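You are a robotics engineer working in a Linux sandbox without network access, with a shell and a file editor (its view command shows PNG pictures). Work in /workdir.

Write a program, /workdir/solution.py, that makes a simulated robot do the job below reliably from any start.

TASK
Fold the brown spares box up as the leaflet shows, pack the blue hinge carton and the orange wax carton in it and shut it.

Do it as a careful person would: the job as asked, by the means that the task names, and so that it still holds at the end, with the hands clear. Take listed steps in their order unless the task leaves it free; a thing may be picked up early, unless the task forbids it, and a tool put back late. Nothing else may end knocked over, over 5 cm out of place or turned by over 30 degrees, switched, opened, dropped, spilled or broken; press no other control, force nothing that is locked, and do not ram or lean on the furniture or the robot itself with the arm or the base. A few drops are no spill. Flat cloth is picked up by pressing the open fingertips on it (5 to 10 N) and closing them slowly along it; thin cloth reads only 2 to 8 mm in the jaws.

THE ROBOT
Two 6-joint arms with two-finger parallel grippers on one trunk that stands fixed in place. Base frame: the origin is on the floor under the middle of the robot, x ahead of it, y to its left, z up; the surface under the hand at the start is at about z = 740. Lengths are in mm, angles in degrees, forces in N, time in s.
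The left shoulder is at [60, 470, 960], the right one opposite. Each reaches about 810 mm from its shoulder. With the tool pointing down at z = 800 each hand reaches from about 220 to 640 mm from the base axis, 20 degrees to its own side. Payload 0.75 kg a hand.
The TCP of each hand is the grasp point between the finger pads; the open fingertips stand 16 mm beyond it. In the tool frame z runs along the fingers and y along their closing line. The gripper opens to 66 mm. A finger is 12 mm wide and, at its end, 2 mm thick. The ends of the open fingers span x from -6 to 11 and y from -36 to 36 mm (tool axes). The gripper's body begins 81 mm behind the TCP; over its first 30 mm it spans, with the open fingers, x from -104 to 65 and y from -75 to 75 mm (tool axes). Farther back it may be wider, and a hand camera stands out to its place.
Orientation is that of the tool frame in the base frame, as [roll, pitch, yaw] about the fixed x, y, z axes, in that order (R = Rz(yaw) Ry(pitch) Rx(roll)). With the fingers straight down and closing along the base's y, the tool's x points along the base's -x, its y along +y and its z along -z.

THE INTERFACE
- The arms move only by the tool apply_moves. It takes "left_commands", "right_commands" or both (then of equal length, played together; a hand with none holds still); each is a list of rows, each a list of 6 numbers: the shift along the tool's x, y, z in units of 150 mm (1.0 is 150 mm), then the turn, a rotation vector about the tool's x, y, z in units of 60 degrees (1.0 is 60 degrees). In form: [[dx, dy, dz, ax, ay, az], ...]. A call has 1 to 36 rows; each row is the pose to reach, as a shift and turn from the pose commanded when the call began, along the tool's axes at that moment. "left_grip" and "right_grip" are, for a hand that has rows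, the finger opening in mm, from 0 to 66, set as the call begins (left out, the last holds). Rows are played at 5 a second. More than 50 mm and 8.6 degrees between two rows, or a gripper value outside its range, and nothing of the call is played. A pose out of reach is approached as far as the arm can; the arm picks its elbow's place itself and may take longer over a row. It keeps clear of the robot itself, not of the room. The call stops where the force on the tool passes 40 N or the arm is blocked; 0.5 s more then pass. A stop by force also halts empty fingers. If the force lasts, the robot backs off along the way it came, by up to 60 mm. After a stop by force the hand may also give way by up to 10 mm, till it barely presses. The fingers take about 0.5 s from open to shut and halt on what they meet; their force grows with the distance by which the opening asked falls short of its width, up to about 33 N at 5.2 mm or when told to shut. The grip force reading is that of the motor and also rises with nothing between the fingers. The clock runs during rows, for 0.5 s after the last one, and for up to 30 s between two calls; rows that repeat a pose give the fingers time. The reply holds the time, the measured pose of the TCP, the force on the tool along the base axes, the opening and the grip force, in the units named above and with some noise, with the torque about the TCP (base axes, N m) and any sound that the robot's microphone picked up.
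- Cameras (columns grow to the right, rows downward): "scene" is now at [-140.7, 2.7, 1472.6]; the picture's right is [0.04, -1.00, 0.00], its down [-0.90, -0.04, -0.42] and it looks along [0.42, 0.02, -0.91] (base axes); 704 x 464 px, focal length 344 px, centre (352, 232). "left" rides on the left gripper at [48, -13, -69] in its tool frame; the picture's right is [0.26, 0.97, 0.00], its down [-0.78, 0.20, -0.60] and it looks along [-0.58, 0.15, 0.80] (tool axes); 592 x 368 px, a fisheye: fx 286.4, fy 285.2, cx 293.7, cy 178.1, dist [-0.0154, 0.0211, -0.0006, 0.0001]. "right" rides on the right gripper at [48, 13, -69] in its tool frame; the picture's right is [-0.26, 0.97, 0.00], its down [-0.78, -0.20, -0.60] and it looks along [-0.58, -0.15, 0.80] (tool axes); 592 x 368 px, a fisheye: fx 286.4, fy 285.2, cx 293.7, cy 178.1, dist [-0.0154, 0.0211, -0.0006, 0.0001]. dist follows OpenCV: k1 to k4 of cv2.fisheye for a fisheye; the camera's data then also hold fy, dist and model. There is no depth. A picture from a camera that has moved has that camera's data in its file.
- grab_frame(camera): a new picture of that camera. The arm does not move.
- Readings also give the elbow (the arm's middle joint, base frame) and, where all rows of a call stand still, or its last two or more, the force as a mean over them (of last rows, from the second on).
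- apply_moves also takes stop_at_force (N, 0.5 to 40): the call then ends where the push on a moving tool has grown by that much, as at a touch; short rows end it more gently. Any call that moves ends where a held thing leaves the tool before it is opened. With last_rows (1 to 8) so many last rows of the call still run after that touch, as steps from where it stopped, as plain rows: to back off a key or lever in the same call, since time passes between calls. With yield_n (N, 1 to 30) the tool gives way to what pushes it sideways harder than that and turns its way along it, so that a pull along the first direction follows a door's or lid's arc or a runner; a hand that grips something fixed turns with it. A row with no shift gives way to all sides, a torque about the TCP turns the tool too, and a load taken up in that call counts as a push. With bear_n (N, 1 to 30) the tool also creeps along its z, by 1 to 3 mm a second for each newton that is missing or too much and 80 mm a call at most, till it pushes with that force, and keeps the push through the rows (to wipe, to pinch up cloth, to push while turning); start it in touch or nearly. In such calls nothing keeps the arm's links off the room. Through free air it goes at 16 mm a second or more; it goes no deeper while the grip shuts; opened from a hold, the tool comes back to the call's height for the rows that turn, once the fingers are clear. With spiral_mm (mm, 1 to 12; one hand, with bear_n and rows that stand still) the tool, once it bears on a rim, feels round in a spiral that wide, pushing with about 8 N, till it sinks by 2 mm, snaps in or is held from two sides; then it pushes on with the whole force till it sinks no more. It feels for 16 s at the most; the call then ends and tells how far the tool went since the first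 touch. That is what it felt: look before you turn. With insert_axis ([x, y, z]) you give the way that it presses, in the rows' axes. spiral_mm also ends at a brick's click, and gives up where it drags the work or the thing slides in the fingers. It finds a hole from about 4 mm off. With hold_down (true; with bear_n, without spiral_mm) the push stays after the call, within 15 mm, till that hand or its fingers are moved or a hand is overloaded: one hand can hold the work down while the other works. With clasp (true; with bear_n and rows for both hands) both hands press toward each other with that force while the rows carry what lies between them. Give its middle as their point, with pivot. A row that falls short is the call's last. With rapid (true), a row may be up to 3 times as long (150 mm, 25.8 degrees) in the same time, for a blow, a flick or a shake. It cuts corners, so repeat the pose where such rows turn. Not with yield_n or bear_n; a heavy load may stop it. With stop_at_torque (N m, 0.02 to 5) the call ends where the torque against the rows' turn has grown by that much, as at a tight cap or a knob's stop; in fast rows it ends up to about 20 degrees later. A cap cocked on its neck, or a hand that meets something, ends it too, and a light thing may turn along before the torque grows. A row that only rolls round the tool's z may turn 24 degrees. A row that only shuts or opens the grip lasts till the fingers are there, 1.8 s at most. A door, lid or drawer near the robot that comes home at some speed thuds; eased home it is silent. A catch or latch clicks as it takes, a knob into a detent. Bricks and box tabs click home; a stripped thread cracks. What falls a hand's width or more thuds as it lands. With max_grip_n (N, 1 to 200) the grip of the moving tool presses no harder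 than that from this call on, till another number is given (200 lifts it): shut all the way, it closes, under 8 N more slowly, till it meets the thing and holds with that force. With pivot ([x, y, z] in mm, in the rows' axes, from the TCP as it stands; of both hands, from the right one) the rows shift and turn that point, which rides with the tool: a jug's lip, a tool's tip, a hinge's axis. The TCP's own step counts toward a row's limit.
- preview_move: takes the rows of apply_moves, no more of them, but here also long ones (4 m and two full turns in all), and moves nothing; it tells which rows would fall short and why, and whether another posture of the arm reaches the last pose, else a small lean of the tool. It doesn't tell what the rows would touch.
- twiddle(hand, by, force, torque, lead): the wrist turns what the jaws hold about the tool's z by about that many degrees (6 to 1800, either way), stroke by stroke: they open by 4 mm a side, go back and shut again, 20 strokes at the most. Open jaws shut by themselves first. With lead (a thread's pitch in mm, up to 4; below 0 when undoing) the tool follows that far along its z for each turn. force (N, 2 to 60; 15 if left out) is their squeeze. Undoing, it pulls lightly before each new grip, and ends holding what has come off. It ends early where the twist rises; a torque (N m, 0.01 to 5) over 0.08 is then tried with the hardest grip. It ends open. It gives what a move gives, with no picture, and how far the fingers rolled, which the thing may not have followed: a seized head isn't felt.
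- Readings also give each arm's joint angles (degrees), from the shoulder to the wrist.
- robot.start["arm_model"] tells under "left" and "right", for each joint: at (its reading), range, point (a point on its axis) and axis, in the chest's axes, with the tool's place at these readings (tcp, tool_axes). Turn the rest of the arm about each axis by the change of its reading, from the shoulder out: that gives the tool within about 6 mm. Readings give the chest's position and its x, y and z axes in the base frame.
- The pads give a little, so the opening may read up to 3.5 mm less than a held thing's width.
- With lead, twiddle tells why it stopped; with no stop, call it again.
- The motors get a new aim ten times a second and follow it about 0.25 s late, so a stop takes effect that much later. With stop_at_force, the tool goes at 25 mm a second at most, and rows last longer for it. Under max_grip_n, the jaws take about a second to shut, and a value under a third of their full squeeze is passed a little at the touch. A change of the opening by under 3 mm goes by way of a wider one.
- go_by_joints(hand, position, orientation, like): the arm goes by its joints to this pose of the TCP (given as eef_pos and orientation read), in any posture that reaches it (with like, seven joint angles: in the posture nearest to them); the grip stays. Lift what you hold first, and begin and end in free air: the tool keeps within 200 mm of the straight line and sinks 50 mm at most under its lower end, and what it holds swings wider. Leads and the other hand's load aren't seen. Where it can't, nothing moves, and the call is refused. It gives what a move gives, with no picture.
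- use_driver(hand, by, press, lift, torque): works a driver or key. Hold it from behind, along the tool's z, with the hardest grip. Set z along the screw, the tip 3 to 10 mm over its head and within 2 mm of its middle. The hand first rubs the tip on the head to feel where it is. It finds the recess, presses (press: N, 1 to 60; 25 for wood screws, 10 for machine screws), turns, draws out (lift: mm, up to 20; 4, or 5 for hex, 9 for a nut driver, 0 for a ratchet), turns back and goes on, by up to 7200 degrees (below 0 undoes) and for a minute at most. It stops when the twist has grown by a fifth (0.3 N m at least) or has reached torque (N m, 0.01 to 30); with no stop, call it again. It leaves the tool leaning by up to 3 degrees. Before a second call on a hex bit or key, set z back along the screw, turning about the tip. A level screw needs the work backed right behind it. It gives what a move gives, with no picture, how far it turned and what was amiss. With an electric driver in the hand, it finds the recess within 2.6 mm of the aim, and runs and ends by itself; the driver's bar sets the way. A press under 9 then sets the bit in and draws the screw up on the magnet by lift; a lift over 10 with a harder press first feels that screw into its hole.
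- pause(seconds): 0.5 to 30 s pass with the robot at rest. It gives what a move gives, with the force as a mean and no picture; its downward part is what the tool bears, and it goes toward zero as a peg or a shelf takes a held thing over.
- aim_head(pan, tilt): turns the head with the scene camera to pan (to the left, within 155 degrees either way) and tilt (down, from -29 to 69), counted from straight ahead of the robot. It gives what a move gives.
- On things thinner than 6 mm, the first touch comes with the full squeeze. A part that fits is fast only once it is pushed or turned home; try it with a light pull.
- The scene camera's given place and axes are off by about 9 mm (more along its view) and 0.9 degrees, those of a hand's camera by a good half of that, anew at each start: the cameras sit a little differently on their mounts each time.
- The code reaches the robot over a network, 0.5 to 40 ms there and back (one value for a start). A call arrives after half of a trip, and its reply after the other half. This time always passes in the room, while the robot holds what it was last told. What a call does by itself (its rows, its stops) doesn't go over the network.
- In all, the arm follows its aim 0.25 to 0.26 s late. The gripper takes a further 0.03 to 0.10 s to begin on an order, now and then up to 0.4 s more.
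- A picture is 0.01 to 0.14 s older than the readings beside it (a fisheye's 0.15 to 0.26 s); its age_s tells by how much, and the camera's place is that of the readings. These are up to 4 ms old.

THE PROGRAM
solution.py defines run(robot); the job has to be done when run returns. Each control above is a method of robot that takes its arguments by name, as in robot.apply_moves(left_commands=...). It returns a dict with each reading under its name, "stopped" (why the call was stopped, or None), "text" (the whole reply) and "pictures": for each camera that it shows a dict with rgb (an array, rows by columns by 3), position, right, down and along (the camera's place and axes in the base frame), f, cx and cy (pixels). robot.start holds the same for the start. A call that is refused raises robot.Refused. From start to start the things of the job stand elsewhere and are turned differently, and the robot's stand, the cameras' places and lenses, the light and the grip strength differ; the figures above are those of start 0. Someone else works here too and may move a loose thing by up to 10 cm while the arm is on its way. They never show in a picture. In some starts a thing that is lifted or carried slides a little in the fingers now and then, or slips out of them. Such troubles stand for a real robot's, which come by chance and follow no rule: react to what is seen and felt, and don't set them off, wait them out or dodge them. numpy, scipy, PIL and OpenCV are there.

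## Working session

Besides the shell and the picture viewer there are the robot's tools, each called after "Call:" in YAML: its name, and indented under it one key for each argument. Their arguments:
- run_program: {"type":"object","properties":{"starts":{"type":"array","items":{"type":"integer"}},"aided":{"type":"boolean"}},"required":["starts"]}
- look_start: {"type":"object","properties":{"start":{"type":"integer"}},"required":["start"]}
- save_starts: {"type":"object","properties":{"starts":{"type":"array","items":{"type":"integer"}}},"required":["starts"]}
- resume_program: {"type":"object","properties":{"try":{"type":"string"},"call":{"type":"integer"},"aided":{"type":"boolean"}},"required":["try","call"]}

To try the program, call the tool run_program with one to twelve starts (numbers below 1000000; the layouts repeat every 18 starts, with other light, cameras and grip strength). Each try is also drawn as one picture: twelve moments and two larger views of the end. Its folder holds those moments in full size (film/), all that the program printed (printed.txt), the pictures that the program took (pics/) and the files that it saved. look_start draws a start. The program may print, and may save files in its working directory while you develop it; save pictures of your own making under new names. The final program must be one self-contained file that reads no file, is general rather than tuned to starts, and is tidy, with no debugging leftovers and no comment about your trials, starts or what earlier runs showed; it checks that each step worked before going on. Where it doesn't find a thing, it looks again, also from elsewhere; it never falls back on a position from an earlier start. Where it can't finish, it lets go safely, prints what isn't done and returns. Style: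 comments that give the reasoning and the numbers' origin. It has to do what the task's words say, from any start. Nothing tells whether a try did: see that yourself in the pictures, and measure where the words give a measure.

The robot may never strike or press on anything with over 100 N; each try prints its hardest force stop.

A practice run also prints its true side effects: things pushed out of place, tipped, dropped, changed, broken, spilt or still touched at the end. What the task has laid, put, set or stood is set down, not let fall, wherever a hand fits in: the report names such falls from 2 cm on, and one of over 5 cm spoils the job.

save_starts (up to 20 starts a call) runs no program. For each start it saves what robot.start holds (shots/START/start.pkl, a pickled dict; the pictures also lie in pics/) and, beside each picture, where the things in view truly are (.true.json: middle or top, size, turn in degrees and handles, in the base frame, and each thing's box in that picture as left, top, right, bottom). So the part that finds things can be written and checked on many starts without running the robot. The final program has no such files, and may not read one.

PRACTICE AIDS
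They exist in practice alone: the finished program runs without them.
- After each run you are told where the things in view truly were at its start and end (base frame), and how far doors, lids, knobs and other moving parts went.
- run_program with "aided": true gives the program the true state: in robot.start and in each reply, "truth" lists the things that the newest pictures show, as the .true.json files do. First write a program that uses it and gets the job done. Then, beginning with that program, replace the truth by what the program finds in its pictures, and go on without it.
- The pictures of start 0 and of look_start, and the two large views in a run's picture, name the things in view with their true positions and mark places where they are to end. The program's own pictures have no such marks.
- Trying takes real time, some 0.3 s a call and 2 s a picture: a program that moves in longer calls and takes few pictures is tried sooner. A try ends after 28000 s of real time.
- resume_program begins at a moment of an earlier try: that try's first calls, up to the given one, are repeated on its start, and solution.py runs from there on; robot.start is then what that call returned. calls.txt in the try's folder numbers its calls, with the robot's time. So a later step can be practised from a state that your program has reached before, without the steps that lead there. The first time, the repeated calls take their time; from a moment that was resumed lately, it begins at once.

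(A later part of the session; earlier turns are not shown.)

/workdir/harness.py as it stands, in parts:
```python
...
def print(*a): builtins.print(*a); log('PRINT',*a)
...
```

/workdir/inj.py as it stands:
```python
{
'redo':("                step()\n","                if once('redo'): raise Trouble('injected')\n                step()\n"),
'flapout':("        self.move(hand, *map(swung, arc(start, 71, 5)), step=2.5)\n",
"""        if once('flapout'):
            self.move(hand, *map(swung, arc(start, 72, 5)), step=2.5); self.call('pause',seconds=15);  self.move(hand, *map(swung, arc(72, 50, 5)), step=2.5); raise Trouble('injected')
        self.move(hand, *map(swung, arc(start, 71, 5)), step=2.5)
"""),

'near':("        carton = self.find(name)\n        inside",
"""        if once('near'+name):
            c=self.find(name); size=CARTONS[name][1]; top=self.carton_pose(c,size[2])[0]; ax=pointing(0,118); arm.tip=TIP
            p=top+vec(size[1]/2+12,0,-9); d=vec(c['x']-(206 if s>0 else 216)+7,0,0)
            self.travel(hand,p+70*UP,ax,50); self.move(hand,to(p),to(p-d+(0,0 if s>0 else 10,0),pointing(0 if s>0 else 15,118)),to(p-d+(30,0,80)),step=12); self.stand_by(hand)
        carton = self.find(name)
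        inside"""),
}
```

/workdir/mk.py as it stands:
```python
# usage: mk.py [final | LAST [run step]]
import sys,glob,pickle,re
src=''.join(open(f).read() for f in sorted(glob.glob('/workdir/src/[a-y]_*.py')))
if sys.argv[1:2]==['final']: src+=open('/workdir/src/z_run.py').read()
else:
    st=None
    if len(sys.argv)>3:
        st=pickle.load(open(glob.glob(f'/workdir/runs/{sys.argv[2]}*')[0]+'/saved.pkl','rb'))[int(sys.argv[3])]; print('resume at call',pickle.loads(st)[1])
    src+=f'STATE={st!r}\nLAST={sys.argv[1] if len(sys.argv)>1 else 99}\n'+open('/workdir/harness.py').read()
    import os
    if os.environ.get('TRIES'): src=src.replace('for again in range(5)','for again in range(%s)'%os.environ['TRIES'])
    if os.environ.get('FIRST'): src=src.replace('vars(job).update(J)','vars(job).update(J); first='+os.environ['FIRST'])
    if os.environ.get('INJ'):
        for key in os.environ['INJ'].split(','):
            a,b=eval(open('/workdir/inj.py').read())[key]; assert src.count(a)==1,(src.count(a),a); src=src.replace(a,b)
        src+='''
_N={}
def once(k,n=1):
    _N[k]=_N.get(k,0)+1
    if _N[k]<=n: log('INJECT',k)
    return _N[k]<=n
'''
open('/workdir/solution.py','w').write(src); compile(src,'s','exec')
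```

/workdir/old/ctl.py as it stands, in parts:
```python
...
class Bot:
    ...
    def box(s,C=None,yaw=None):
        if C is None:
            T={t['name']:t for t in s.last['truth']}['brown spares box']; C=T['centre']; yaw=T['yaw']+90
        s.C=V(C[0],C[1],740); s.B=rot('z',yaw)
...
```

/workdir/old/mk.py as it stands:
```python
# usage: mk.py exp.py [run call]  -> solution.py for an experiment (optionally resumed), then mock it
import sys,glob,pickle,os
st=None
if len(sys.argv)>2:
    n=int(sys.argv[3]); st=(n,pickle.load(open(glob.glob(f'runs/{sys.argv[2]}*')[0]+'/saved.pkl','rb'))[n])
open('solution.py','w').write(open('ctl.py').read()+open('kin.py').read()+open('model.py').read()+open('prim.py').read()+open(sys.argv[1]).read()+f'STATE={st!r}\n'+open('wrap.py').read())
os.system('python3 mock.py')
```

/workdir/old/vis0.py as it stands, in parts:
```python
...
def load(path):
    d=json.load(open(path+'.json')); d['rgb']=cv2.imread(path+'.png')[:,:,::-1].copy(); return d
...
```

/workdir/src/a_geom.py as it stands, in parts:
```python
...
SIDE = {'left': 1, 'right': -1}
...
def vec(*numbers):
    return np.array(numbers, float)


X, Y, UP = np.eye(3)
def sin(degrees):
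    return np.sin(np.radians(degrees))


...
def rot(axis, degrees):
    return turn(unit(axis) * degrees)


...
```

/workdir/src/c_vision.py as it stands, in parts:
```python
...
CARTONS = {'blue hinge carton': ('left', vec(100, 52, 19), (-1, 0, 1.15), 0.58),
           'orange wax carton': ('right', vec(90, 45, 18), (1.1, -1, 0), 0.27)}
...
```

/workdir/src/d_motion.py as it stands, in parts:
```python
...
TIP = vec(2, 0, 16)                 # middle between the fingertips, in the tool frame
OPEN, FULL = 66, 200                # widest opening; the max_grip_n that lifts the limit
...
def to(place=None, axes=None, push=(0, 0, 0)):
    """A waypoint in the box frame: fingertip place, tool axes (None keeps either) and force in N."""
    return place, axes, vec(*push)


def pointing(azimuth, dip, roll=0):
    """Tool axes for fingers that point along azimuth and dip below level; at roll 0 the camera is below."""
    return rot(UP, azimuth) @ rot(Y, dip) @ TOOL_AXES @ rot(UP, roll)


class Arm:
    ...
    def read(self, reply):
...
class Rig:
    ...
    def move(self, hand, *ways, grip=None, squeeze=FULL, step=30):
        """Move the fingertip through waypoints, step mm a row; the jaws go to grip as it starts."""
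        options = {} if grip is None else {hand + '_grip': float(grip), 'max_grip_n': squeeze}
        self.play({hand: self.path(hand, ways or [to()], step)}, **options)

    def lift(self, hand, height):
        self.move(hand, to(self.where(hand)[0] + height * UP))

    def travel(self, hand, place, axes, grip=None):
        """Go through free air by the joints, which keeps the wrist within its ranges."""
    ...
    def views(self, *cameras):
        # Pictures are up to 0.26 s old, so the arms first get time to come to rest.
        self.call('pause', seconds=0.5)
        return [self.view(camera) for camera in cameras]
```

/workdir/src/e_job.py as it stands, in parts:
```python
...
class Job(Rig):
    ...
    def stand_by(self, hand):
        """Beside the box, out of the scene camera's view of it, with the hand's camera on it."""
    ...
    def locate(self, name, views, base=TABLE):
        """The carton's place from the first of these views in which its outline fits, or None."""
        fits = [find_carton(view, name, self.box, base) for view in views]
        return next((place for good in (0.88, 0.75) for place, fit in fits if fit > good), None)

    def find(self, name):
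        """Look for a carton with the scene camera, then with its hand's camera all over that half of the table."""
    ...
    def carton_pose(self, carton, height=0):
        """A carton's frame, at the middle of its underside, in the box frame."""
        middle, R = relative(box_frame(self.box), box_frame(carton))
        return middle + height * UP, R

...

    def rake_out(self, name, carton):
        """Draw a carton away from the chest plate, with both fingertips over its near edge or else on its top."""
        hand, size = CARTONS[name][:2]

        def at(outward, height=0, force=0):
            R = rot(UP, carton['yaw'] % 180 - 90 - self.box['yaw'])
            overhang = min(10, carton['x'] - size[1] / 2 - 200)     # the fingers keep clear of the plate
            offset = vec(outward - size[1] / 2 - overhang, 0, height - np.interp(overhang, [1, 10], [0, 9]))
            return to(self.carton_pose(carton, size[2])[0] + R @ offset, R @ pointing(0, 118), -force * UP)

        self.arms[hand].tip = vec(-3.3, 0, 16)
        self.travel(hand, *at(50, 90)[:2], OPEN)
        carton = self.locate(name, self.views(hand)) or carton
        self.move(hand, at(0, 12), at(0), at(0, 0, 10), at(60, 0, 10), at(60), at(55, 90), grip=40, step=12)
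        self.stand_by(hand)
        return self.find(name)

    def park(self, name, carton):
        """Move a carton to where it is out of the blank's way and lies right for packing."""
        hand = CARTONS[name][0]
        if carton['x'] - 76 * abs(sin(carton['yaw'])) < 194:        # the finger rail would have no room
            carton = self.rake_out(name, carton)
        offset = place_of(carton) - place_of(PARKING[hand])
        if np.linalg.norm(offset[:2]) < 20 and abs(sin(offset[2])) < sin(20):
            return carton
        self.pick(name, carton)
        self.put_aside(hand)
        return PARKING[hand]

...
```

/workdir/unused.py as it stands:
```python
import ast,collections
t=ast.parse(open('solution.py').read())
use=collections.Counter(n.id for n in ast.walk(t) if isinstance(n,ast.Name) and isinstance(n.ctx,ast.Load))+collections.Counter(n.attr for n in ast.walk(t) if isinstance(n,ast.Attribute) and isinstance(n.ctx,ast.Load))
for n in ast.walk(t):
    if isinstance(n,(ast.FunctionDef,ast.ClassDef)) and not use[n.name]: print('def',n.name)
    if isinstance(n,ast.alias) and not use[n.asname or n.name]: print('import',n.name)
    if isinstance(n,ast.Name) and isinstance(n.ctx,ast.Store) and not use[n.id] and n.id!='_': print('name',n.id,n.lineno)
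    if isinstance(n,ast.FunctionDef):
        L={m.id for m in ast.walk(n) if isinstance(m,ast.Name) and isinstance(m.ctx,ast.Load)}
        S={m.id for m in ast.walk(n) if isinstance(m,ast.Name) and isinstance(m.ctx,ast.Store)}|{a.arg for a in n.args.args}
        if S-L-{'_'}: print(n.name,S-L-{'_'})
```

Call:
resume_program:
  try: "090_start47"
  call: 395
  aided: true

```text
start 47: the program ran to its end; ended at 885 s after 101 calls; force stops 0; side effects: none; picture: runs/094_start47/film.png
truly, at the start (base frame, mm): brown spares box middle [358.0, 20.0, 741.0], turned -63.0 degrees; blue hinge carton middle [368.0, 291.0, 749.0], turned 166.0 degrees; brown spares box inside top [362.0, 22.0, 743.0], turned -63.0 degrees; orange wax carton middle [398.0, -280.0, 749.0], turned 38.0 degrees; brown spares box left outer wall middle [294.0, 144.0, 741.0], turned to 0.0 degrees (shut 90.0, open 0.0); brown spares box left wall top middle [278.0, 175.0, 741.0], turned to 0.0 degrees (shut 90.0, open 0.0); brown spares box left back ear middle [382.0, 184.0, 741.0], turned to 0.0 degrees (shut 90.0, open 0.0); brown spares box left inner wall middle [262.0, 206.0, 741.0], turned to 0.0 degrees (shut 90.0, open 0.0); brown spares box right front ear middle [334.0, -144.0, 741.0], turned to -0.0 degrees (shut 90.0, open 0.0); brown spares box left front ear middle [210.0, 95.0, 741.0], turned to -0.0 degrees (shut 90.0, open 0.0); brown spares box right outer wall middle [422.0, -104.0, 741.0], turned to 0.0 degrees (shut 90.0, open 0.0); brown spares box right wall top middle [438.0, -135.0, 741.0], turned to 0.0 degrees (shut 90.0, open 0.0); brown spares box back wall middle [445.0, 65.0, 741.0], turned to -0.0 degrees (shut 90.0, open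 0.0); brown spares box front wall middle [271.0, -25.0, 741.0], turned to 0.0 degrees (shut 90.0, open 0.0); brown spares box right inner wall middle [454.0, -166.0, 741.0], turned to 0.0 degrees (shut 90.0, open 0.0); brown spares box left lid wing middle [477.0, 217.0, 741.0], turned to 0.0 degrees (shut 90.0, open 0.0)
truly, at the end (base frame, mm): brown spares box middle [426.0, -3.0, 741.0], turned -91.0 degrees; blue hinge carton middle [428.0, 29.0, 752.0], turned 180.0 degrees; brown spares box inside top [430.0, -3.0, 743.0], turned -91.0 degrees; orange wax carton middle [215.0, -296.0, 749.0], turned 105.0 degrees; brown spares box right lid wing middle [501.0, -125.0, 871.0], turned to -2.8 degrees (shut 90.0, open 0.0); brown spares box left lid wing middle [503.0, 116.0, 871.0], turned to 0.1 degrees (shut 90.0, open 0.0); brown spares box left wall top middle [428.0, 102.0, 804.0], turned to 91.5 degrees (shut 90.0, open 0.0); brown spares box right wall top middle [425.0, -108.0, 804.0], turned to 91.5 degrees (shut 90.0, open 0.0); brown spares box left outer wall middle [428.0, 105.0, 773.0], turned to 89.6 degrees (shut 90.0, open 0.0); brown spares box right outer wall middle [425.0, -112.0, 773.0], turned to 89.6 degrees (shut 90.0, open 0.0); brown spares box left inner wall middle [427.0, 98.0, 773.0], turned to 87.9 degrees (shut 90.0, open 0.0); brown spares box right inner wall middle [425.0, -105.0, 773.0], turned to 87.9 degrees (shut 90.0, open 0.0); brown spares box left back ear middle [466.0, 101.0, 774.0], turned to 89.6 degrees (shut 90.0, open 0.0); brown spares box right back ear middle [464.0, -109.0, 774.0], turned to 89.6 degrees (shut 90.0, open 0.0); brown spares box tuck flap middle [507.0, -4.0, 962.0], turned to -0.0 degrees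 (shut 90.0, open 0.0); brown spares box front wall middle [360.0, -2.0, 773.0], turned to 89.8 degrees (shut 90.0, open 0.0)
truly, parts that move: brown spares box left outer wall turns from 90 (shut) to 0 (open) degrees: 0 at the start, 0 to 89.6 on the way, 89.6 at the end; brown spares box left wall top turns from 90 (shut) to 0 (open) degrees: 0 at the start, 0 to 91.5 on the way, 91.5 at the end; brown spares box left back ear turns from 90 (shut) to 0 (open) degrees: 0 at the start, 0 to 89.6 on the way, 89.6 at the end; brown spares box left inner wall turns from 90 (shut) to 0 (open) degrees: 0 at the start, 0 to 87.9 on the way, 87.9 at the end; brown spares box right front ear turns from 90 (shut) to 0 (open) degrees: -0 at the start, -0 to 89.6 on the way, 89.6 at the end; brown spares box left front ear turns from 90 (shut) to 0 (open) degrees: -0 at the start, -0 to -0 on the way, -0 at the end; brown spares box right outer wall turns from 90 (shut) to 0 (open) degrees: 0 at the start, 0 to 89.6 on the way, 89.6 at the end; brown spares box right wall top turns from 90 (shut) to 0 (open) degrees: 0 at the start, 0 to 91.5 on the way, 91.5 at the end
Trying to pack the orange wax carton: right hand out of reach, approached as far as the arm can
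Trying to pack the orange wax carton: right hand out of reach, approached as far as the arm can
gave up pack the orange wax carton
```

```bash
cd /workdir && cut -c1-150 runs/094_start47/log.txt | grep -v -E "set_down|packed|LOOK|carry|pick:|stand_by|back_off" | head -50
```

```text
STEP 14 pack the blue hinge carton after call 395 t=723
#396 let_go:6 R[-67 -61 31] e[ 1.5 -1.9 -1.4] F[-3 -4 6] w1.8/33 | x=426 y=-3 yaw=-1 rfe=90 front=90 ri=88 rt=92 ro=90 rbe=90 back=86 rw=-3 li=88 lt=9
#397 let_go:7 R[-104 -88 100] e[-0.5  1.4  0.5] F[9 9 -4] w29.8/0 |
INJECT nearblue hinge carton
CARTON blue 0 [325.4 441.7  88.4] ([323.0, 437.0, 749.0], 90.0, 0) ['0.95']
#401~pack:14 L[-69 441 79] e[-0.3 -1.2 -0.5] F[-10 1 2] w49.7/0 |
#402 pack:14 L[-165 443 90] e[-0.3  0.3 -0.4] F[0 -1 -8] w49.7/0 |
CARTON blue 1 None ([208.0, 438.0, 749.0], 90.0, 0) ['0.00']
#406~find:9 L[-101 330 250] e[-0.3 -0.4 -0.2] F[-10 4 -2] w65.7/0 |
CARTON blue 3 [207.6 441.   90.1] ([208.0, 438.0, 749.0], 90.0, 0) ['0.99', '0.00']
#410~rake_out:11 L[-181 441 110] e[ 1.1 -0.1  1.4] F[10 -2 -4] w65.7/0 |
CARTON blue 4 [206.3 440.6  90.2] ([208.0, 438.0, 749.0], 90.0, 0) ['0.98']
#413 rake_out:13 L[-178 441 108] e[-1.   0.4 -0.8] F[1 0 -8] w39.6/0 |
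CARTON blue 5 [266.5 444.1  87.5] ([265.0, 439.0, 749.0], 90.0, 0) ['0.95']
CARTON blue 6 [265.9 442.7  90.4] ([265.0, 439.0, 749.0], 90.0, 0) ['0.99']
CARTON blue 7 [263.5 442.1  91.3] ([264.0, 439.0, 749.0], 90.0, 0) ['0.99']
SEAT [-0.6 -2.4 -0. ]
CARTON blue 8 [323.3 437.7  89.8] ([322.0, 436.0, 749.0], 90.0, 0) ['0.95']
CARTON blue 9 [321.7 437.6  90.8] ([321.0, 436.0, 749.0], 90.0, 0) ['0.99']
SEAT [0.2 1.6 0. ]
CARTON blue 12 [398.6 184.5  -0.8] ([396.0, 180.0, 764.0], 179.0, 1) ['0.99']
SEAT [0.6 0.8 0.1]
#448 pack:28 L[3 34 19] e[ 0.9  1.6 -2. ] F[1 -1 3] w51.4/19 |
CARTON blue 14 [430.2  33.8   0.7] ([428.0, 29.0, 752.0], 180.0, 0) ['0.91']
CARTON blue 14 [429.6  31.6  -0.4] ([428.0, 29.0, 752.0], 180.0, 0) ['0.95']
STEP 15 pack the orange wax carton after call 456 t=831
INJECT nearorange wax carton
CARTON oran 15 [ 287.7 -291.6   90.2] ([284.0, -292.0, 749.0], 90.0, 0) ['0.97']
#459~pack:14 R[-104 -292 79] e[ 0.4 -0.1  0.2] F[-8 -5 2] w49.8/0 |
#460 pack:14 R[-151 -293 90] e[ 1.2 -1.4  1. ] F[2 2 -7] w49.8/0 |
CARTON oran 16 [ 217.3 -295.1  104.8] ([215.0, -296.0, 749.0], 105.0, 0) ['0.97']
#464~rake_out:11 R[-176 -287 108] e[ 1.1 -0.3 -0.3] F[-7 -5 1] w65.8/0 |
CARTON oran 17 [ 218.4 -293.6  104.7] ([215.0, -296.0, 749.0], 105.0, 0) ['0.98']
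NOTE 467 right hand out of reach, approached as far as the arm can row 8 (row 8: the arm would meet the robot's body; short by 4.0 mm and 0.0 degrees)
#467 rake_out:13 R[-224 -298 34] e[-51.6 -13.8 -74.2] F[2 1 4] w39.8/0 |
PRINT Trying to pack the orange wax carton: right hand out of reach, approached as far as the arm can
CARTON oran 21 [ 217.7 -295.7  104.2] ([215.0, -296.0, 749.0], 105.0, 0) ['0.97']
#483~rake_out:11 R[-177 -288 109] e[-0.3  0.2  1. ] F[-7 -5 1] w65.8/0 | lbe=90
CARTON oran 22 [ 218.4 -293.7  104.2] ([215.0, -296.0, 749.0], 105.0, 0) ['0.98']
NOTE 486 right hand out of reach, approached as far as the arm can row 9 (row 9: the arm would meet the robot's body; short by 13.0 mm and 0.0 degrees
#486 rake_out:13 R[-224 -300 31] e[-52.1 -14.2 -76.7] F[2 1 4] w39.8/0 |
PRINT Trying to pack the orange wax carton: right hand out of reach, approached as far as the arm can
PRINT gave up pack the orange wax carton
PEAK MB 218 cpu 14.054447421
```

```bash
cd /workdir && python3 - <<'EOF'
s=open('src/e_job.py').read()
a=s.index('    def rake_out'); b=s.index('    def park(self')
s=s[:a]+'''    def draw_out(self, name, carton):
        """Slide a carton away from the chest plate by its top, where the fingertips stick better than the table."""
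        hand, size = CARTONS[name][:2]
        base_axes, down = rot(UP, -self.box['yaw']), -10 * UP
        self.arms[hand].tip, outward = vec(-3.3, 0, 16), base_axes[:, 0]
        self.travel(hand, self.carton_pose(carton, 110)[0] + 30 * outward, base_axes @ pointing(0, 125), OPEN)
        top = self.carton_pose(self.locate(name, self.views(hand)) or carton, size[2])[0]
        self.move(hand, to(top + 12 * UP), to(top), to(push=down), to(top + 70 * outward, push=down), to(),
                  grip=24, step=12)
        self.lift(hand, 90)
        self.stand_by(hand)
        return self.find(name)

'''+s[b:].replace('self.rake_out','self.draw_out')
open('src/e_job.py','w').write(s)
s=open('inj.py').read().rstrip()[:-1]
s+='''
'near2':("                self.parked.add(name)\\n",
"""                if once('near'+name):
                    s=SIDE[hand]; c=self.find(name); size=CARTONS[name][1]; top=self.carton_pose(c,size[2])[0]; B=rot(UP,-self.box['yaw']); self.arms[hand].tip=TIP
                    p=top+B@vec(size[1]/2+12,0,-9); d=B@vec(c['x']-(210 if s>0 else 218)+7,0,0)
                    self.travel(hand,p+70*UP,B@pointing(0,118),50); self.move(hand,to(p),to(p-d,B@pointing(-10 if s>0 else 15,118)),to(p-d+B@vec(30,0,80)),step=12); self.stand_by(hand)
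                    self.park(name, self.find(name)); self.stand_by(hand); self.find(name)
                self.parked.add(name)
"""),
}'''
open('inj.py','w').write(s)
EOF
INJ=near2 TRIES=2 python3 mk.py 2
```

```text
(no output)
```

Call:
run_program:
  starts: [47,2,13,7]
  aided: true

```text
start 47: the program ran to its end; ended at 253 s after 147 calls; force stops 0; side effects: none; picture: runs/095_start47/film.png
truly, at the start (base frame, mm): brown spares box middle [358.0, 20.0, 741.0], turned -63.0 degrees; blue hinge carton middle [368.0, 291.0, 749.0], turned 166.0 degrees; brown spares box inside top [362.0, 22.0, 743.0], turned -63.0 degrees; orange wax carton middle [398.0, -280.0, 749.0], turned 38.0 degrees; brown spares box left outer wall middle [294.0, 144.0, 741.0], turned to 0.0 degrees (shut 90.0, open 0.0); brown spares box left wall top middle [278.0, 175.0, 741.0], turned to 0.0 degrees (shut 90.0, open 0.0); brown spares box left back ear middle [382.0, 184.0, 741.0], turned to 0.0 degrees (shut 90.0, open 0.0); brown spares box left inner wall middle [262.0, 206.0, 741.0], turned to 0.0 degrees (shut 90.0, open 0.0); brown spares box right front ear middle [334.0, -144.0, 741.0], turned to -0.0 degrees (shut 90.0, open 0.0); brown spares box left front ear middle [210.0, 95.0, 741.0], turned to -0.0 degrees (shut 90.0, open 0.0); brown spares box right outer wall middle [422.0, -104.0, 741.0], turned to 0.0 degrees (shut 90.0, open 0.0); brown spares box right wall top middle [438.0, -135.0, 741.0], turned to 0.0 degrees (shut 90.0, open 0.0); brown spares box back wall middle [445.0, 65.0, 741.0], turned to -0.0 degrees (shut 90.0, open 0.0); brown spares box front wall middle [271.0, -25.0, 741.0], turned to 0.0 degrees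 (shut 90.0, open 0.0); brown spares box right inner wall middle [454.0, -166.0, 741.0], turned to 0.0 degrees (shut 90.0, open 0.0); brown spares box left lid wing middle [477.0, 217.0, 741.0], turned to 0.0 degrees (shut 90.0, open 0.0)
truly, at the end (base frame, mm): brown spares box middle [358.0, 20.0, 741.0], turned -63.0 degrees; blue hinge carton middle [327.0, 435.0, 749.0], turned -91.0 degrees; brown spares box inside top [362.0, 22.0, 743.0], turned -63.0 degrees; orange wax carton middle [286.0, -299.0, 749.0], turned 105.0 degrees; brown spares box left back ear middle [382.0, 184.0, 741.0], turned to 0.0 degrees (shut 90.0, open 0.0); brown spares box left inner wall middle [262.0, 206.0, 741.0], turned to 0.0 degrees (shut 90.0, open 0.0); brown spares box left wall top middle [278.0, 175.0, 741.0], turned to 0.0 degrees (shut 90.0, open 0.0); brown spares box left lid wing middle [477.0, 217.0, 741.0], turned to 0.0 degrees (shut 90.0, open 0.0); brown spares box right front ear middle [334.0, -144.0, 741.0], turned to -0.0 degrees (shut 90.0, open 0.0); brown spares box left outer wall middle [294.0, 144.0, 741.0], turned to 0.0 degrees (shut 90.0, open 0.0); brown spares box right inner wall middle [454.0, -166.0, 741.0], turned to 0.0 degrees (shut 90.0, open 0.0); brown spares box right wall top middle [438.0, -135.0, 741.0], turned to 0.0 degrees (shut 90.0, open 0.0); brown spares box right outer wall middle [422.0, -104.0, 741.0], turned to 0.0 degrees (shut 90.0, open 0.0); brown spares box left front ear middle [210.0, 95.0, 741.0], turned to -0.0 degrees (shut 90.0, open 0.0); brown spares box back wall middle [445.0, 65.0, 741.0], turned to -0.0 degrees (shut 90.0, open 0.0); brown spares box lid middle [531.0, 109.0, 741.0], turned to -0.0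 degrees (shut 90.0, open 0.0)
truly, parts that move: brown spares box left outer wall turns from 90 (shut) to 0 (open) degrees: 0 at the start, 0 to 0 on the way, 0 at the end; brown spares box left wall top turns from 90 (shut) to 0 (open) degrees: 0 at the start, 0 to 0 on the way, 0 at the end; brown spares box left back ear turns from 90 (shut) to 0 (open) degrees: 0 at the start, 0 to 0 on the way, 0 at the end; brown spares box left inner wall turns from 90 (shut) to 0 (open) degrees: 0 at the start, 0 to 0 on the way, 0 at the end; brown spares box right front ear turns from 90 (shut) to 0 (open) degrees: -0 at the start, -0 to -0 on the way, -0 at the end; brown spares box left front ear turns from 90 (shut) to 0 (open) degrees: -0 at the start, -0 to -0 on the way, -0 at the end; brown spares box right outer wall turns from 90 (shut) to 0 (open) degrees: 0 at the start, 0 to 0 on the way, 0 at the end; brown spares box right wall top turns from 90 (shut) to 0 (open) degrees: 0 at the start, 0 to 0 on the way, 0 at the end

start 2: the program ran to its end; ended at 202 s after 113 calls; force stops 0; side effects: none; picture: runs/095_start2/film.png
truly, at the start (base frame, mm): brown spares box middle [301.0, -116.0, 741.0], turned -73.0 degrees; blue hinge carton middle [240.0, 282.0, 749.0], turned -167.0 degrees; brown spares box inside top [305.0, -115.0, 743.0], turned -73.0 degrees; orange wax carton middle [247.0, -415.0, 749.0], turned 42.0 degrees; brown spares box left back ear middle [354.0, 41.0, 741.0], turned to 0.0 degrees (shut 90.0, open 0.0); brown spares box left outer wall middle [260.0, 18.0, 741.0], turned to 0.0 degrees (shut 90.0, open 0.0); brown spares box left lid wing middle [453.0, 57.0, 741.0], turned to 0.0 degrees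 (shut 90.0, open 0.0); brown spares box left wall top middle [249.0, 51.0, 741.0], turned to 0.0 degrees (shut 90.0, open 0.0); brown spares box right inner wall middle [363.0, -316.0, 741.0], turned to 0.0 degrees (shut 90.0, open 0.0); brown spares box right wall top middle [353.0, -283.0, 741.0], turned to 0.0 degrees (shut 90.0, open 0.0); brown spares box left inner wall middle [239.0, 84.0, 741.0], turned to 0.0 degrees (shut 90.0, open 0.0); brown spares box back wall middle [395.0, -87.0, 741.0], turned to -0.0 degrees (shut 90.0, open 0.0); brown spares box right outer wall middle [342.0, -250.0, 741.0], turned to 0.0 degrees (shut 90.0, open 0.0); brown spares box right back ear middle [433.0, -216.0, 741.0], turned to 0.0 degrees (shut 90.0, open 0.0); brown spares box lid middle [487.0, -58.0, 741.0], turned to -0.0 degrees (shut 90.0, open 0.0); brown spares box left front ear middle [169.0, -16.0, 741.0], turned to -0.0 degrees (shut 90.0, open 0.0)
truly, at the end (base frame, mm): brown spares box middle [301.0, -116.0, 741.0], turned -73.0 degrees; blue hinge carton middle [335.0, 436.0, 749.0], turned -90.0 degrees; brown spares box inside top [305.0, -115.0, 743.0], turned -73.0 degrees; orange wax carton middle [247.0, -415.0, 749.0], turned 42.0 degrees; brown spares box right wall top middle [353.0, -283.0, 741.0], turned to 0.0 degrees (shut 90.0, open 0.0); brown spares box right inner wall middle [363.0, -316.0, 741.0], turned to 0.0 degrees (shut 90.0, open 0.0); brown spares box right outer wall middle [342.0, -250.0, 741.0], turned to 0.0 degrees (shut 90.0, open 0.0); brown spares box right front ear middle [248.0, -273.0, 741.0], turned to -0.0 degrees (shut 90.0, open 0.0); brown spares box right back ear middle [433.0, -216.0, 741.0], turned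 to 0.0 degrees (shut 90.0, open 0.0); brown spares box front wall middle [208.0, -145.0, 741.0], turned to 0.0 degrees (shut 90.0, open 0.0); brown spares box right lid wing middle [524.0, -173.0, 741.0], turned to 0.0 degrees (shut 90.0, open 0.0); brown spares box back wall middle [395.0, -87.0, 741.0], turned to -0.0 degrees (shut 90.0, open 0.0); brown spares box left inner wall middle [239.0, 84.0, 741.0], turned to 0.0 degrees (shut 90.0, open 0.0); brown spares box left back ear middle [354.0, 41.0, 741.0], turned to 0.0 degrees (shut 90.0, open 0.0); brown spares box left lid wing middle [453.0, 57.0, 741.0], turned to 0.0 degrees (shut 90.0, open 0.0); brown spares box left wall top middle [249.0, 51.0, 741.0], turned to 0.0 degrees (shut 90.0, open 0.0)
truly, parts that move: brown spares box left back ear turns from 90 (shut) to 0 (open) degrees: 0 at the start, 0 to 0 on the way, 0 at the end; brown spares box left outer wall turns from 90 (shut) to 0 (open) degrees: 0 at the start, 0 to 0 on the way, 0 at the end; brown spares box left lid wing turns from 90 (shut) to 0 (open) degrees: 0 at the start, 0 to 0 on the way, 0 at the end; brown spares box left wall top turns from 90 (shut) to 0 (open) degrees: 0 at the start, 0 to 0 on the way, 0 at the end; brown spares box right inner wall turns from 90 (shut) to 0 (open) degrees: 0 at the start, 0 to 0 on the way, 0 at the end; brown spares box right wall top turns from 90 (shut) to 0 (open) degrees: 0 at the start, 0 to 0 on the way, 0 at the end; brown spares box left inner wall turns from 90 (shut) to 0 (open) degrees: 0 at the start, 0 to 0 on the way, 0 at the end; brown spares box back wall turns from 90 (shut) to 0 (open) degrees: -0 at the start, -0 to -0 on the way, -0 at the end

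start 13: the program ran to its end; ended at 251 s after 149 calls; force stops 0; side effects: none; picture: runs/095_start13/film.png
truly, at the start (base frame, mm): brown spares box middle [324.0, 65.0, 741.0], turned -71.0 degrees; blue hinge carton middle [284.0, 465.0, 749.0], turned 26.0 degrees; brown spares box inside top [328.0, 67.0, 743.0], turned -71.0 degrees; orange wax carton middle [300.0, -294.0, 749.0], turned -122.0 degrees; brown spares box left lid wing middle [470.0, 243.0, 741.0], turned to 0.0 degrees (shut 90.0, open 0.0); brown spares box left back ear middle [372.0, 224.0, 741.0], turned to 0.0 degrees (shut 90.0, open 0.0); brown spares box lid middle [508.0, 129.0, 741.0], turned to -0.0 degrees (shut 90.0, open 0.0); brown spares box left inner wall middle [256.0, 263.0, 741.0], turned to 0.0 degrees (shut 90.0, open 0.0); brown spares box left wall top middle [267.0, 231.0, 741.0], turned to 0.0 degrees (shut 90.0, open 0.0); brown spares box tuck flap middle [596.0, 159.0, 741.0], turned to -0.0 degrees (shut 90.0, open 0.0); brown spares box left outer wall middle [279.0, 198.0, 741.0], turned to 0.0 degrees (shut 90.0, open 0.0); brown spares box right front ear middle [277.0, -94.0, 741.0], turned to -0.0 degrees (shut 90.0, open 0.0); brown spares box back wall middle [417.0, 97.0, 741.0], turned to -0.0 degrees (shut 90.0, open 0.0); brown spares box right outer wall middle [370.0, -67.0, 741.0], turned to 0.0 degrees (shut 90.0, open 0.0); brown spares box front wall middle [232.0, 34.0, 741.0], turned to 0.0 degrees (shut 90.0, open 0.0); brown spares box right wall top middle [381.0, -100.0, 741.0], turned to 0.0 degrees (shut 90.0, open 0.0)
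truly, at the end (base frame, mm): brown spares box middle [324.0, 65.0, 741.0], turned -71.0 degrees; blue hinge carton middle [328.0, 433.0, 749.0], turned 89.0 degrees; brown spares box inside top [328.0, 67.0, 743.0], turned -71.0 degrees; orange wax carton middle [283.0, -303.0, 749.0], turned -75.0 degrees; brown spares box left back ear middle [372.0, 224.0, 741.0], turned to 0.0 degrees (shut 90.0, open 0.0); brown spares box left inner wall middle [256.0, 263.0, 741.0], turned to 0.0 degrees (shut 90.0, open 0.0); brown spares box left wall top middle [267.0, 231.0, 741.0], turned to 0.0 degrees (shut 90.0, open 0.0); brown spares box left outer wall middle [279.0, 198.0, 741.0], turned to 0.0 degrees (shut 90.0, open 0.0); brown spares box left lid wing middle [470.0, 243.0, 741.0], turned to 0.0 degrees (shut 90.0, open 0.0); brown spares box right inner wall middle [392.0, -132.0, 741.0], turned to 0.0 degrees (shut 90.0, open 0.0); brown spares box right wall top middle [381.0, -100.0, 741.0], turned to 0.0 degrees (shut 90.0, open 0.0); brown spares box back wall middle [417.0, 97.0, 741.0], turned to -0.0 degrees (shut 90.0, open 0.0); brown spares box right front ear middle [277.0, -94.0, 741.0], turned to -0.0 degrees (shut 90.0, open 0.0); brown spares box lid middle [508.0, 129.0, 741.0], turned to -0.0 degrees (shut 90.0, open 0.0); brown spares box right outer wall middle [370.0, -67.0, 741.0], turned to 0.0 degrees (shut 90.0, open 0.0); brown spares box tuck flap middle [596.0, 159.0, 741.0], turned to -0.0 degrees (shut 90.0, open 0.0)
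truly, parts that move: brown spares box left lid wing turns from 90 (shut) to 0 (open) degrees: 0 at the start, 0 to 0 on the way, 0 at the end; brown spares box left back ear turns from 90 (shut) to 0 (open) degrees: 0 at the start, 0 to 0 on the way, 0 at the end; brown spares box lid turns from 90 (shut) to 0 (open) degrees: -0 at the start, -0 to -0 on the way, -0 at the end; brown spares box left inner wall turns from 90 (shut) to 0 (open) degrees: 0 at the start, 0 to 0 on the way, 0 at the end; brown spares box left wall top turns from 90 (shut) to 0 (open) degrees: 0 at the start, 0 to 0 on the way, 0 at the end; brown spares box tuck flap turns from 90 (shut) to 0 (open) degrees: -0 at the start, -0 to -0 on the way, -0 at the end; brown spares box left outer wall turns from 90 (shut) to 0 (open) degrees: 0 at the start, 0 to 0 on the way, 0 at the end; brown spares box right front ear turns from 90 (shut) to 0 (open) degrees: -0 at the start, -0 to -0 on the way, -0 at the end

start 7: the program ran to its end; ended at 223 s after 150 calls; force stops 0; side effects: spare hinges on the floor; picture: runs/095_start7/film.png
truly, at the start (base frame, mm): brown spares box middle [357.0, 13.0, 741.0], turned -123.0 degrees; blue hinge carton middle [319.0, 422.0, 749.0], turned 35.0 degrees; brown spares box inside top [361.0, 11.0, 743.0], turned -123.0 degrees; orange wax carton middle [579.0, -344.0, 749.0], turned -177.0 degrees; brown spares box left front ear middle [350.0, 179.0, 741.0], turned to -0.0 degrees (shut 90.0, open 0.0); brown spares box left inner wall middle [472.0, 188.0, 741.0], turned to 0.0 degrees (shut 90.0, open 0.0); brown spares box left wall top middle [453.0, 159.0, 741.0], turned to 0.0 degrees (shut 90.0, open 0.0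); brown spares box left outer wall middle [434.0, 130.0, 741.0], turned to 0.0 degrees (shut 90.0, open 0.0); brown spares box right outer wall middle [281.0, -104.0, 741.0], turned to 0.0 degrees (shut 90.0, open 0.0); brown spares box right back ear middle [364.0, -153.0, 741.0], turned to 0.0 degrees (shut 90.0, open 0.0); brown spares box right wall top middle [262.0, -133.0, 741.0], turned to 0.0 degrees (shut 90.0, open 0.0); brown spares box right inner wall middle [243.0, -162.0, 741.0], turned to 0.0 degrees (shut 90.0, open 0.0); brown spares box back wall middle [439.0, -41.0, 741.0], turned to -0.0 degrees (shut 90.0, open 0.0); brown spares box right front ear middle [203.0, -47.0, 741.0], turned to -0.0 degrees (shut 90.0, open 0.0); brown spares box right lid wing middle [455.0, -195.0, 741.0], turned to 0.0 degrees (shut 90.0, open 0.0); brown spares box left back ear middle [512.0, 73.0, 741.0], turned to 0.0 degrees (shut 90.0, open 0.0)
truly, at the end (base frame, mm): brown spares box middle [357.0, 13.0, 741.0], turned -123.0 degrees; brown spares box inside top [361.0, 11.0, 743.0], turned -123.0 degrees; orange wax carton middle [579.0, -344.0, 749.0], turned -177.0 degrees; brown spares box left front ear middle [350.0, 179.0, 741.0], turned to -0.0 degrees (shut 90.0, open 0.0); brown spares box right back ear middle [364.0, -153.0, 741.0], turned to 0.0 degrees (shut 90.0, open 0.0); brown spares box right lid wing middle [455.0, -195.0, 741.0], turned to 0.0 degrees (shut 90.0, open 0.0); brown spares box left inner wall middle [472.0, 188.0, 741.0], turned to 0.0 degrees (shut 90.0, open 0.0); brown spares box right inner wall middle [243.0, -162.0, 741.0], turned to 0.0 degrees (shut 90.0, open 0.0); brown spares box left wall top middle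 [453.0, 159.0, 741.0], turned to 0.0 degrees (shut 90.0, open 0.0); brown spares box left outer wall middle [434.0, 130.0, 741.0], turned to 0.0 degrees (shut 90.0, open 0.0); brown spares box right wall top middle [262.0, -133.0, 741.0], turned to 0.0 degrees (shut 90.0, open 0.0); brown spares box right outer wall middle [281.0, -104.0, 741.0], turned to 0.0 degrees (shut 90.0, open 0.0); brown spares box front wall middle [276.0, 66.0, 741.0], turned to 0.0 degrees (shut 90.0, open 0.0); brown spares box lid middle [520.0, -94.0, 741.0], turned to -0.0 degrees (shut 90.0, open 0.0); brown spares box left back ear middle [512.0, 73.0, 741.0], turned to 0.0 degrees (shut 90.0, open 0.0); brown spares box back wall middle [439.0, -41.0, 741.0], turned to -0.0 degrees (shut 90.0, open 0.0)
truly, parts that move: brown spares box left front ear turns from 90 (shut) to 0 (open) degrees: -0 at the start, -0 to -0 on the way, -0 at the end; brown spares box left inner wall turns from 90 (shut) to 0 (open) degrees: 0 at the start, 0 to 0 on the way, 0 at the end; brown spares box left wall top turns from 90 (shut) to 0 (open) degrees: 0 at the start, 0 to 0 on the way, 0 at the end; brown spares box left outer wall turns from 90 (shut) to 0 (open) degrees: 0 at the start, 0 to 0 on the way, 0 at the end; brown spares box right outer wall turns from 90 (shut) to 0 (open) degrees: 0 at the start, 0 to 0 on the way, 0 at the end; brown spares box right back ear turns from 90 (shut) to 0 (open) degrees: 0 at the start, 0 to 0 on the way, 0 at the end; brown spares box right wall top turns from 90 (shut) to 0 (open) degrees: 0 at the start, 0 to 0 on the way, 0 at the end; brown spares box right inner wall turns from 90 (shut) to 0 (open) degrees: 0 at the start, 0 to 0 on the way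, 0 at the end
Trying to move the cartons aside: the blue hinge carton is not to be seen
Trying to move the cartons aside: the blue hinge carton is not to be seen
gave up move the cartons aside
```

```bash
cd /workdir && for d in runs/095_*; do echo $d; cut -c1-130 $d/log.txt | grep -E -A2 "draw_out:(7|9)|STOP|NOTE|PRINT" | grep -v -E "stand_by|^--|draw_out:9"| head -12; done
```

```text
runs/095_start13
#94 draw_out:7 L[81 370 19] e[-0.8  1.3 -0.5] F[-6 2 0] w23.4/0 |
CARTON blue 26 [280.4 451.3  79.4] ([277.0, 443.0, 749.0], -100.0, 0) ['0.94']
#142 draw_out:7 R[-158 -337 18] e[-1.9 -0.2  0.3] F[-10 0 2] w24.1/0 |
CARTON oran 36 [ 286.  -299.9  105.5] ([283.0, -303.0, 749.0], -75.0, 0) ['0.94']
runs/095_start2
#93 draw_out:7 L[152 541 19] e[-0.7  0.2 -0. ] F[-8 3 5] w23.9/0 |
CARTON blue 26 [279.1 453.5  79.7] ([285.0, 446.0, 749.0], 80.0, 0) ['0.97']
runs/095_start47
#92 draw_out:7 L[126 413 19] e[-0.2  0.3 -0.1] F[-6 3 1] w24.1/0 |
CARTON blue 26 [281.3 449.1  78.9] ([279.0, 444.0, 749.0], 80.0, 0) ['0.95']
#140 draw_out:7 R[-211 -252 17] e[ 0.3 -0.4 -0.8] F[-9 0 2] w23.9/0 |
CARTON oran 36 [ 290.3 -298.7  104.8] ([286.0, -299.0, 749.0], 105.0, 0) ['0.98']
runs/095_start7
NOTE 81 heard thud
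#81 park_cartons:12 L[-307 305 89] e[-0.3  0.2 -0.6] F[0 -1 -8] w50.0/0 |
PRINT Trying to move the cartons aside: the blue hinge carton is not to be seen
BYJ 105 left back_off
#107 back_off:14 L[-109 88 250] e[-0.   0.   0.1] F[3 0 0] w65.9/0 |
PRINT Trying to move the cartons aside: the blue hinge carton is not to be seen
BYJ 141 left back_off
#143 back_off:14 L[-110 88 251] e[-0.2  0.1  0.1] F[0 0 -2] w65.9/0 |
PRINT gave up move the cartons aside
PEAK MB 243 cpu 34.29242935
```

View /workdir/runs/095_start7/film.png

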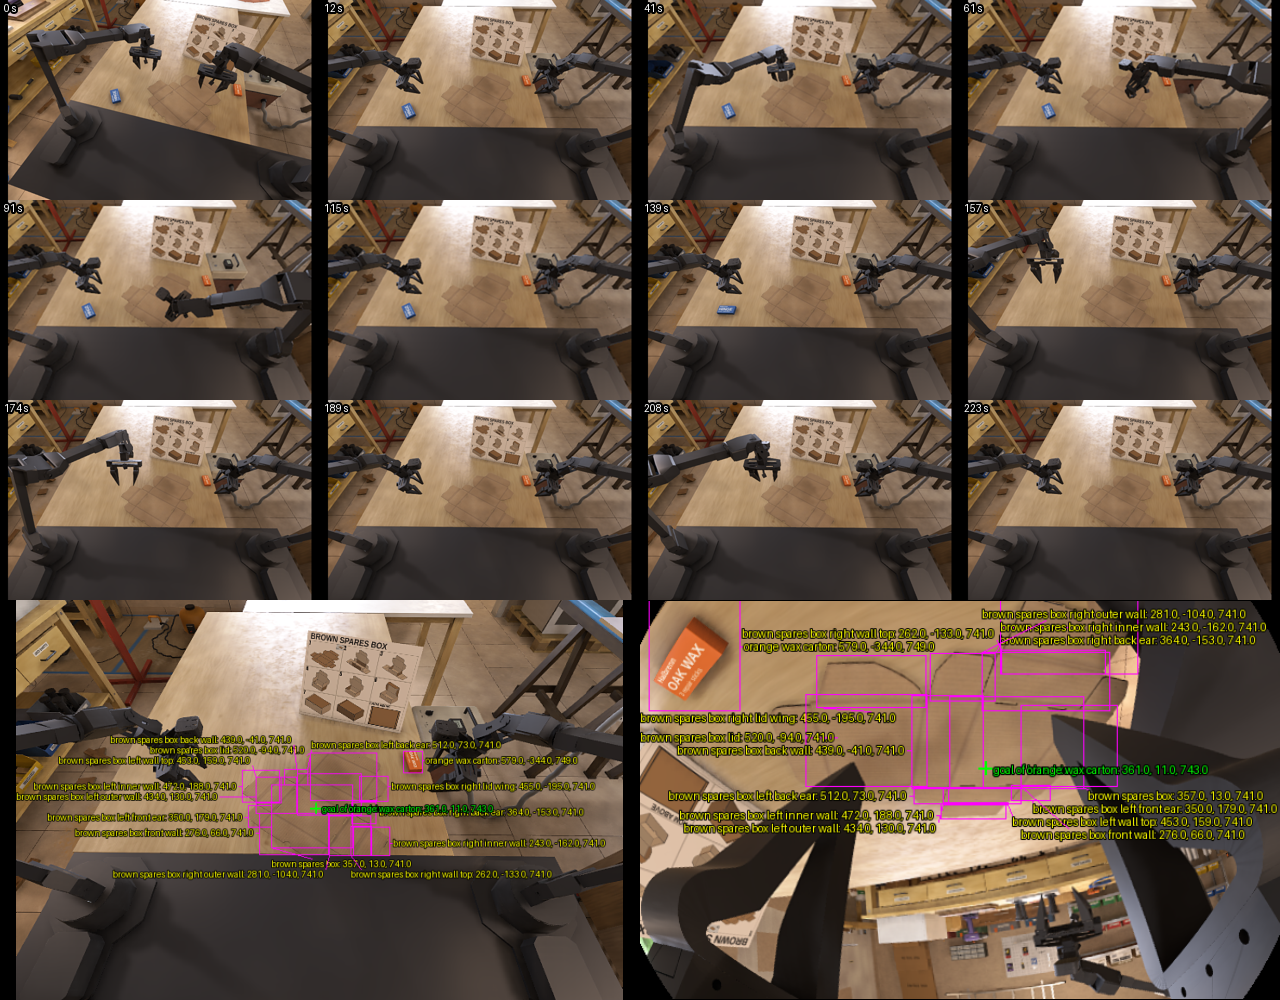

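```bash
cd /workdir && python3 - <<'EOF'
import json,math
for n in range(18):
    T={}
    for c in ('scene','left','right'): T.update({t['name']:t for t in json.load(open(f'shots/{n}/pics/000_{c}.true.json'))['things']})
    print(n,*[f"{k[:4]} {T[k]['centre'][:2]} {T[k]['yaw']} room {T[k]['centre'][0]-76*abs(math.sin(math.radians(T[k]['yaw']))):.0f}" for k in ('blue hinge carton','orange wax carton')])
EOF
```

```text
0 blue [344.0, 340.0] -114.0 room 275 oran [314.0, -330.0] 132.0 room 258
1 blue [361.0, 361.0] -173.0 room 352 oran [458.0, -244.0] -54.0 room 397
2 blue [240.0, 282.0] -167.0 room 223 oran [247.0, -415.0] 42.0 room 196
3 blue [433.0, 365.0] 136.0 room 380 oran [458.0, -264.0] 51.0 room 399
4 blue [309.0, 369.0] -119.0 room 243 oran [487.0, -360.0] 146.0 room 445
5 blue [431.0, 392.0] -19.0 room 406 oran [425.0, -275.0] 124.0 room 362
6 blue [398.0, 430.0] 151.0 room 361 oran [399.0, -249.0] 51.0 room 340
7 blue [319.0, 422.0] 35.0 room 275 oran [579.0, -344.0] -177.0 room 575
8 blue [310.0, 402.0] 28.0 room 274 oran [461.0, -260.0] -80.0 room 386
9 blue [416.0, 393.0] 44.0 room 363 oran [350.0, -379.0] 29.0 room 313
10 blue [343.0, 354.0] 82.0 room 268 oran [306.0, -318.0] 164.0 room 285
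11 blue [368.0, 291.0] 166.0 room 350 oran [398.0, -280.0] 38.0 room 351
12 blue [498.0, 336.0] 79.0 room 423 oran [380.0, -221.0] -162.0 room 357
13 blue [284.0, 465.0] 26.0 room 251 oran [300.0, -294.0] -122.0 room 236
14 blue [473.0, 330.0] 97.0 room 398 oran [275.0, -303.0] -147.0 room 234
15 blue [303.0, 360.0] -152.0 room 267 oran [298.0, -305.0] -57.0 room 234
16 blue [265.0, 294.0] -10.0 room 252 oran [408.0, -461.0] -1.0 room 407
17 blue [385.0, 331.0] -161.0 room 360 oran [401.0, -324.0] -158.0 room 373
```

```bash
cd /workdir && python3 mk.py final && python3 unused.py; awk 'length>120' solution.py; diff old/solution_089.py solution.py; python3 mock.py 99 2 11 | tail -3
```

```text
def run
1423c1423
<         """Look for a carton with the scene camera, then with its hand's camera from several places."""
---
>         """Look for a carton with the scene camera, then with its hand's camera all over that half of the table."""
1426c1426
<         for x, y in ((330, 330), (480, 380), (350, 150)):
---
>         for x, y, dip in ((330, 330, 125), (330, 330, 85), (480, 380, 85), (350, 150, 85), (320, 150, 120)):
1430c1430
<             pose = vec(x, y * SIDE[hand], TABLE + 250), pointing(0, 85)
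---
>             pose = vec(x, y * SIDE[hand], TABLE + 250), pointing(0, dip)
1517a1518,1530
>     def draw_out(self, name, carton):
>         """Slide a carton away from the chest plate by its top, where the fingertips stick better than the table."""
>         hand, size = CARTONS[name][:2]
>         base_axes, down = rot(UP, -self.box['yaw']), -10 * UP
>         self.arms[hand].tip, outward = vec(-3.3, 0, 16), base_axes[:, 0]
>         self.travel(hand, self.carton_pose(carton, 110)[0] + 30 * outward, base_axes @ pointing(0, 125), OPEN)
>         top = self.carton_pose(self.locate(name, self.views(hand)) or carton, size[2])[0]
>         self.move(hand, to(top + 12 * UP), to(top), to(push=down), to(top + 70 * outward, push=down), to(),
>                   grip=24, step=12)
>         self.lift(hand, 90)
>         self.stand_by(hand)
>         return self.find(name)
> 
1520a1534,1535
>         if carton['x'] - 76 * abs(sin(carton['yaw'])) < 194:        # the finger rail would have no room
>             carton = self.draw_out(name, carton)
  410 r set_down:7 pack:26 f+-oran 4 f+-floor 8 f--floor 8
  422 l clamp_front:12 fold_flap:3 f--blue 15
layout 11 503 calls 123 pics 1009 s
```

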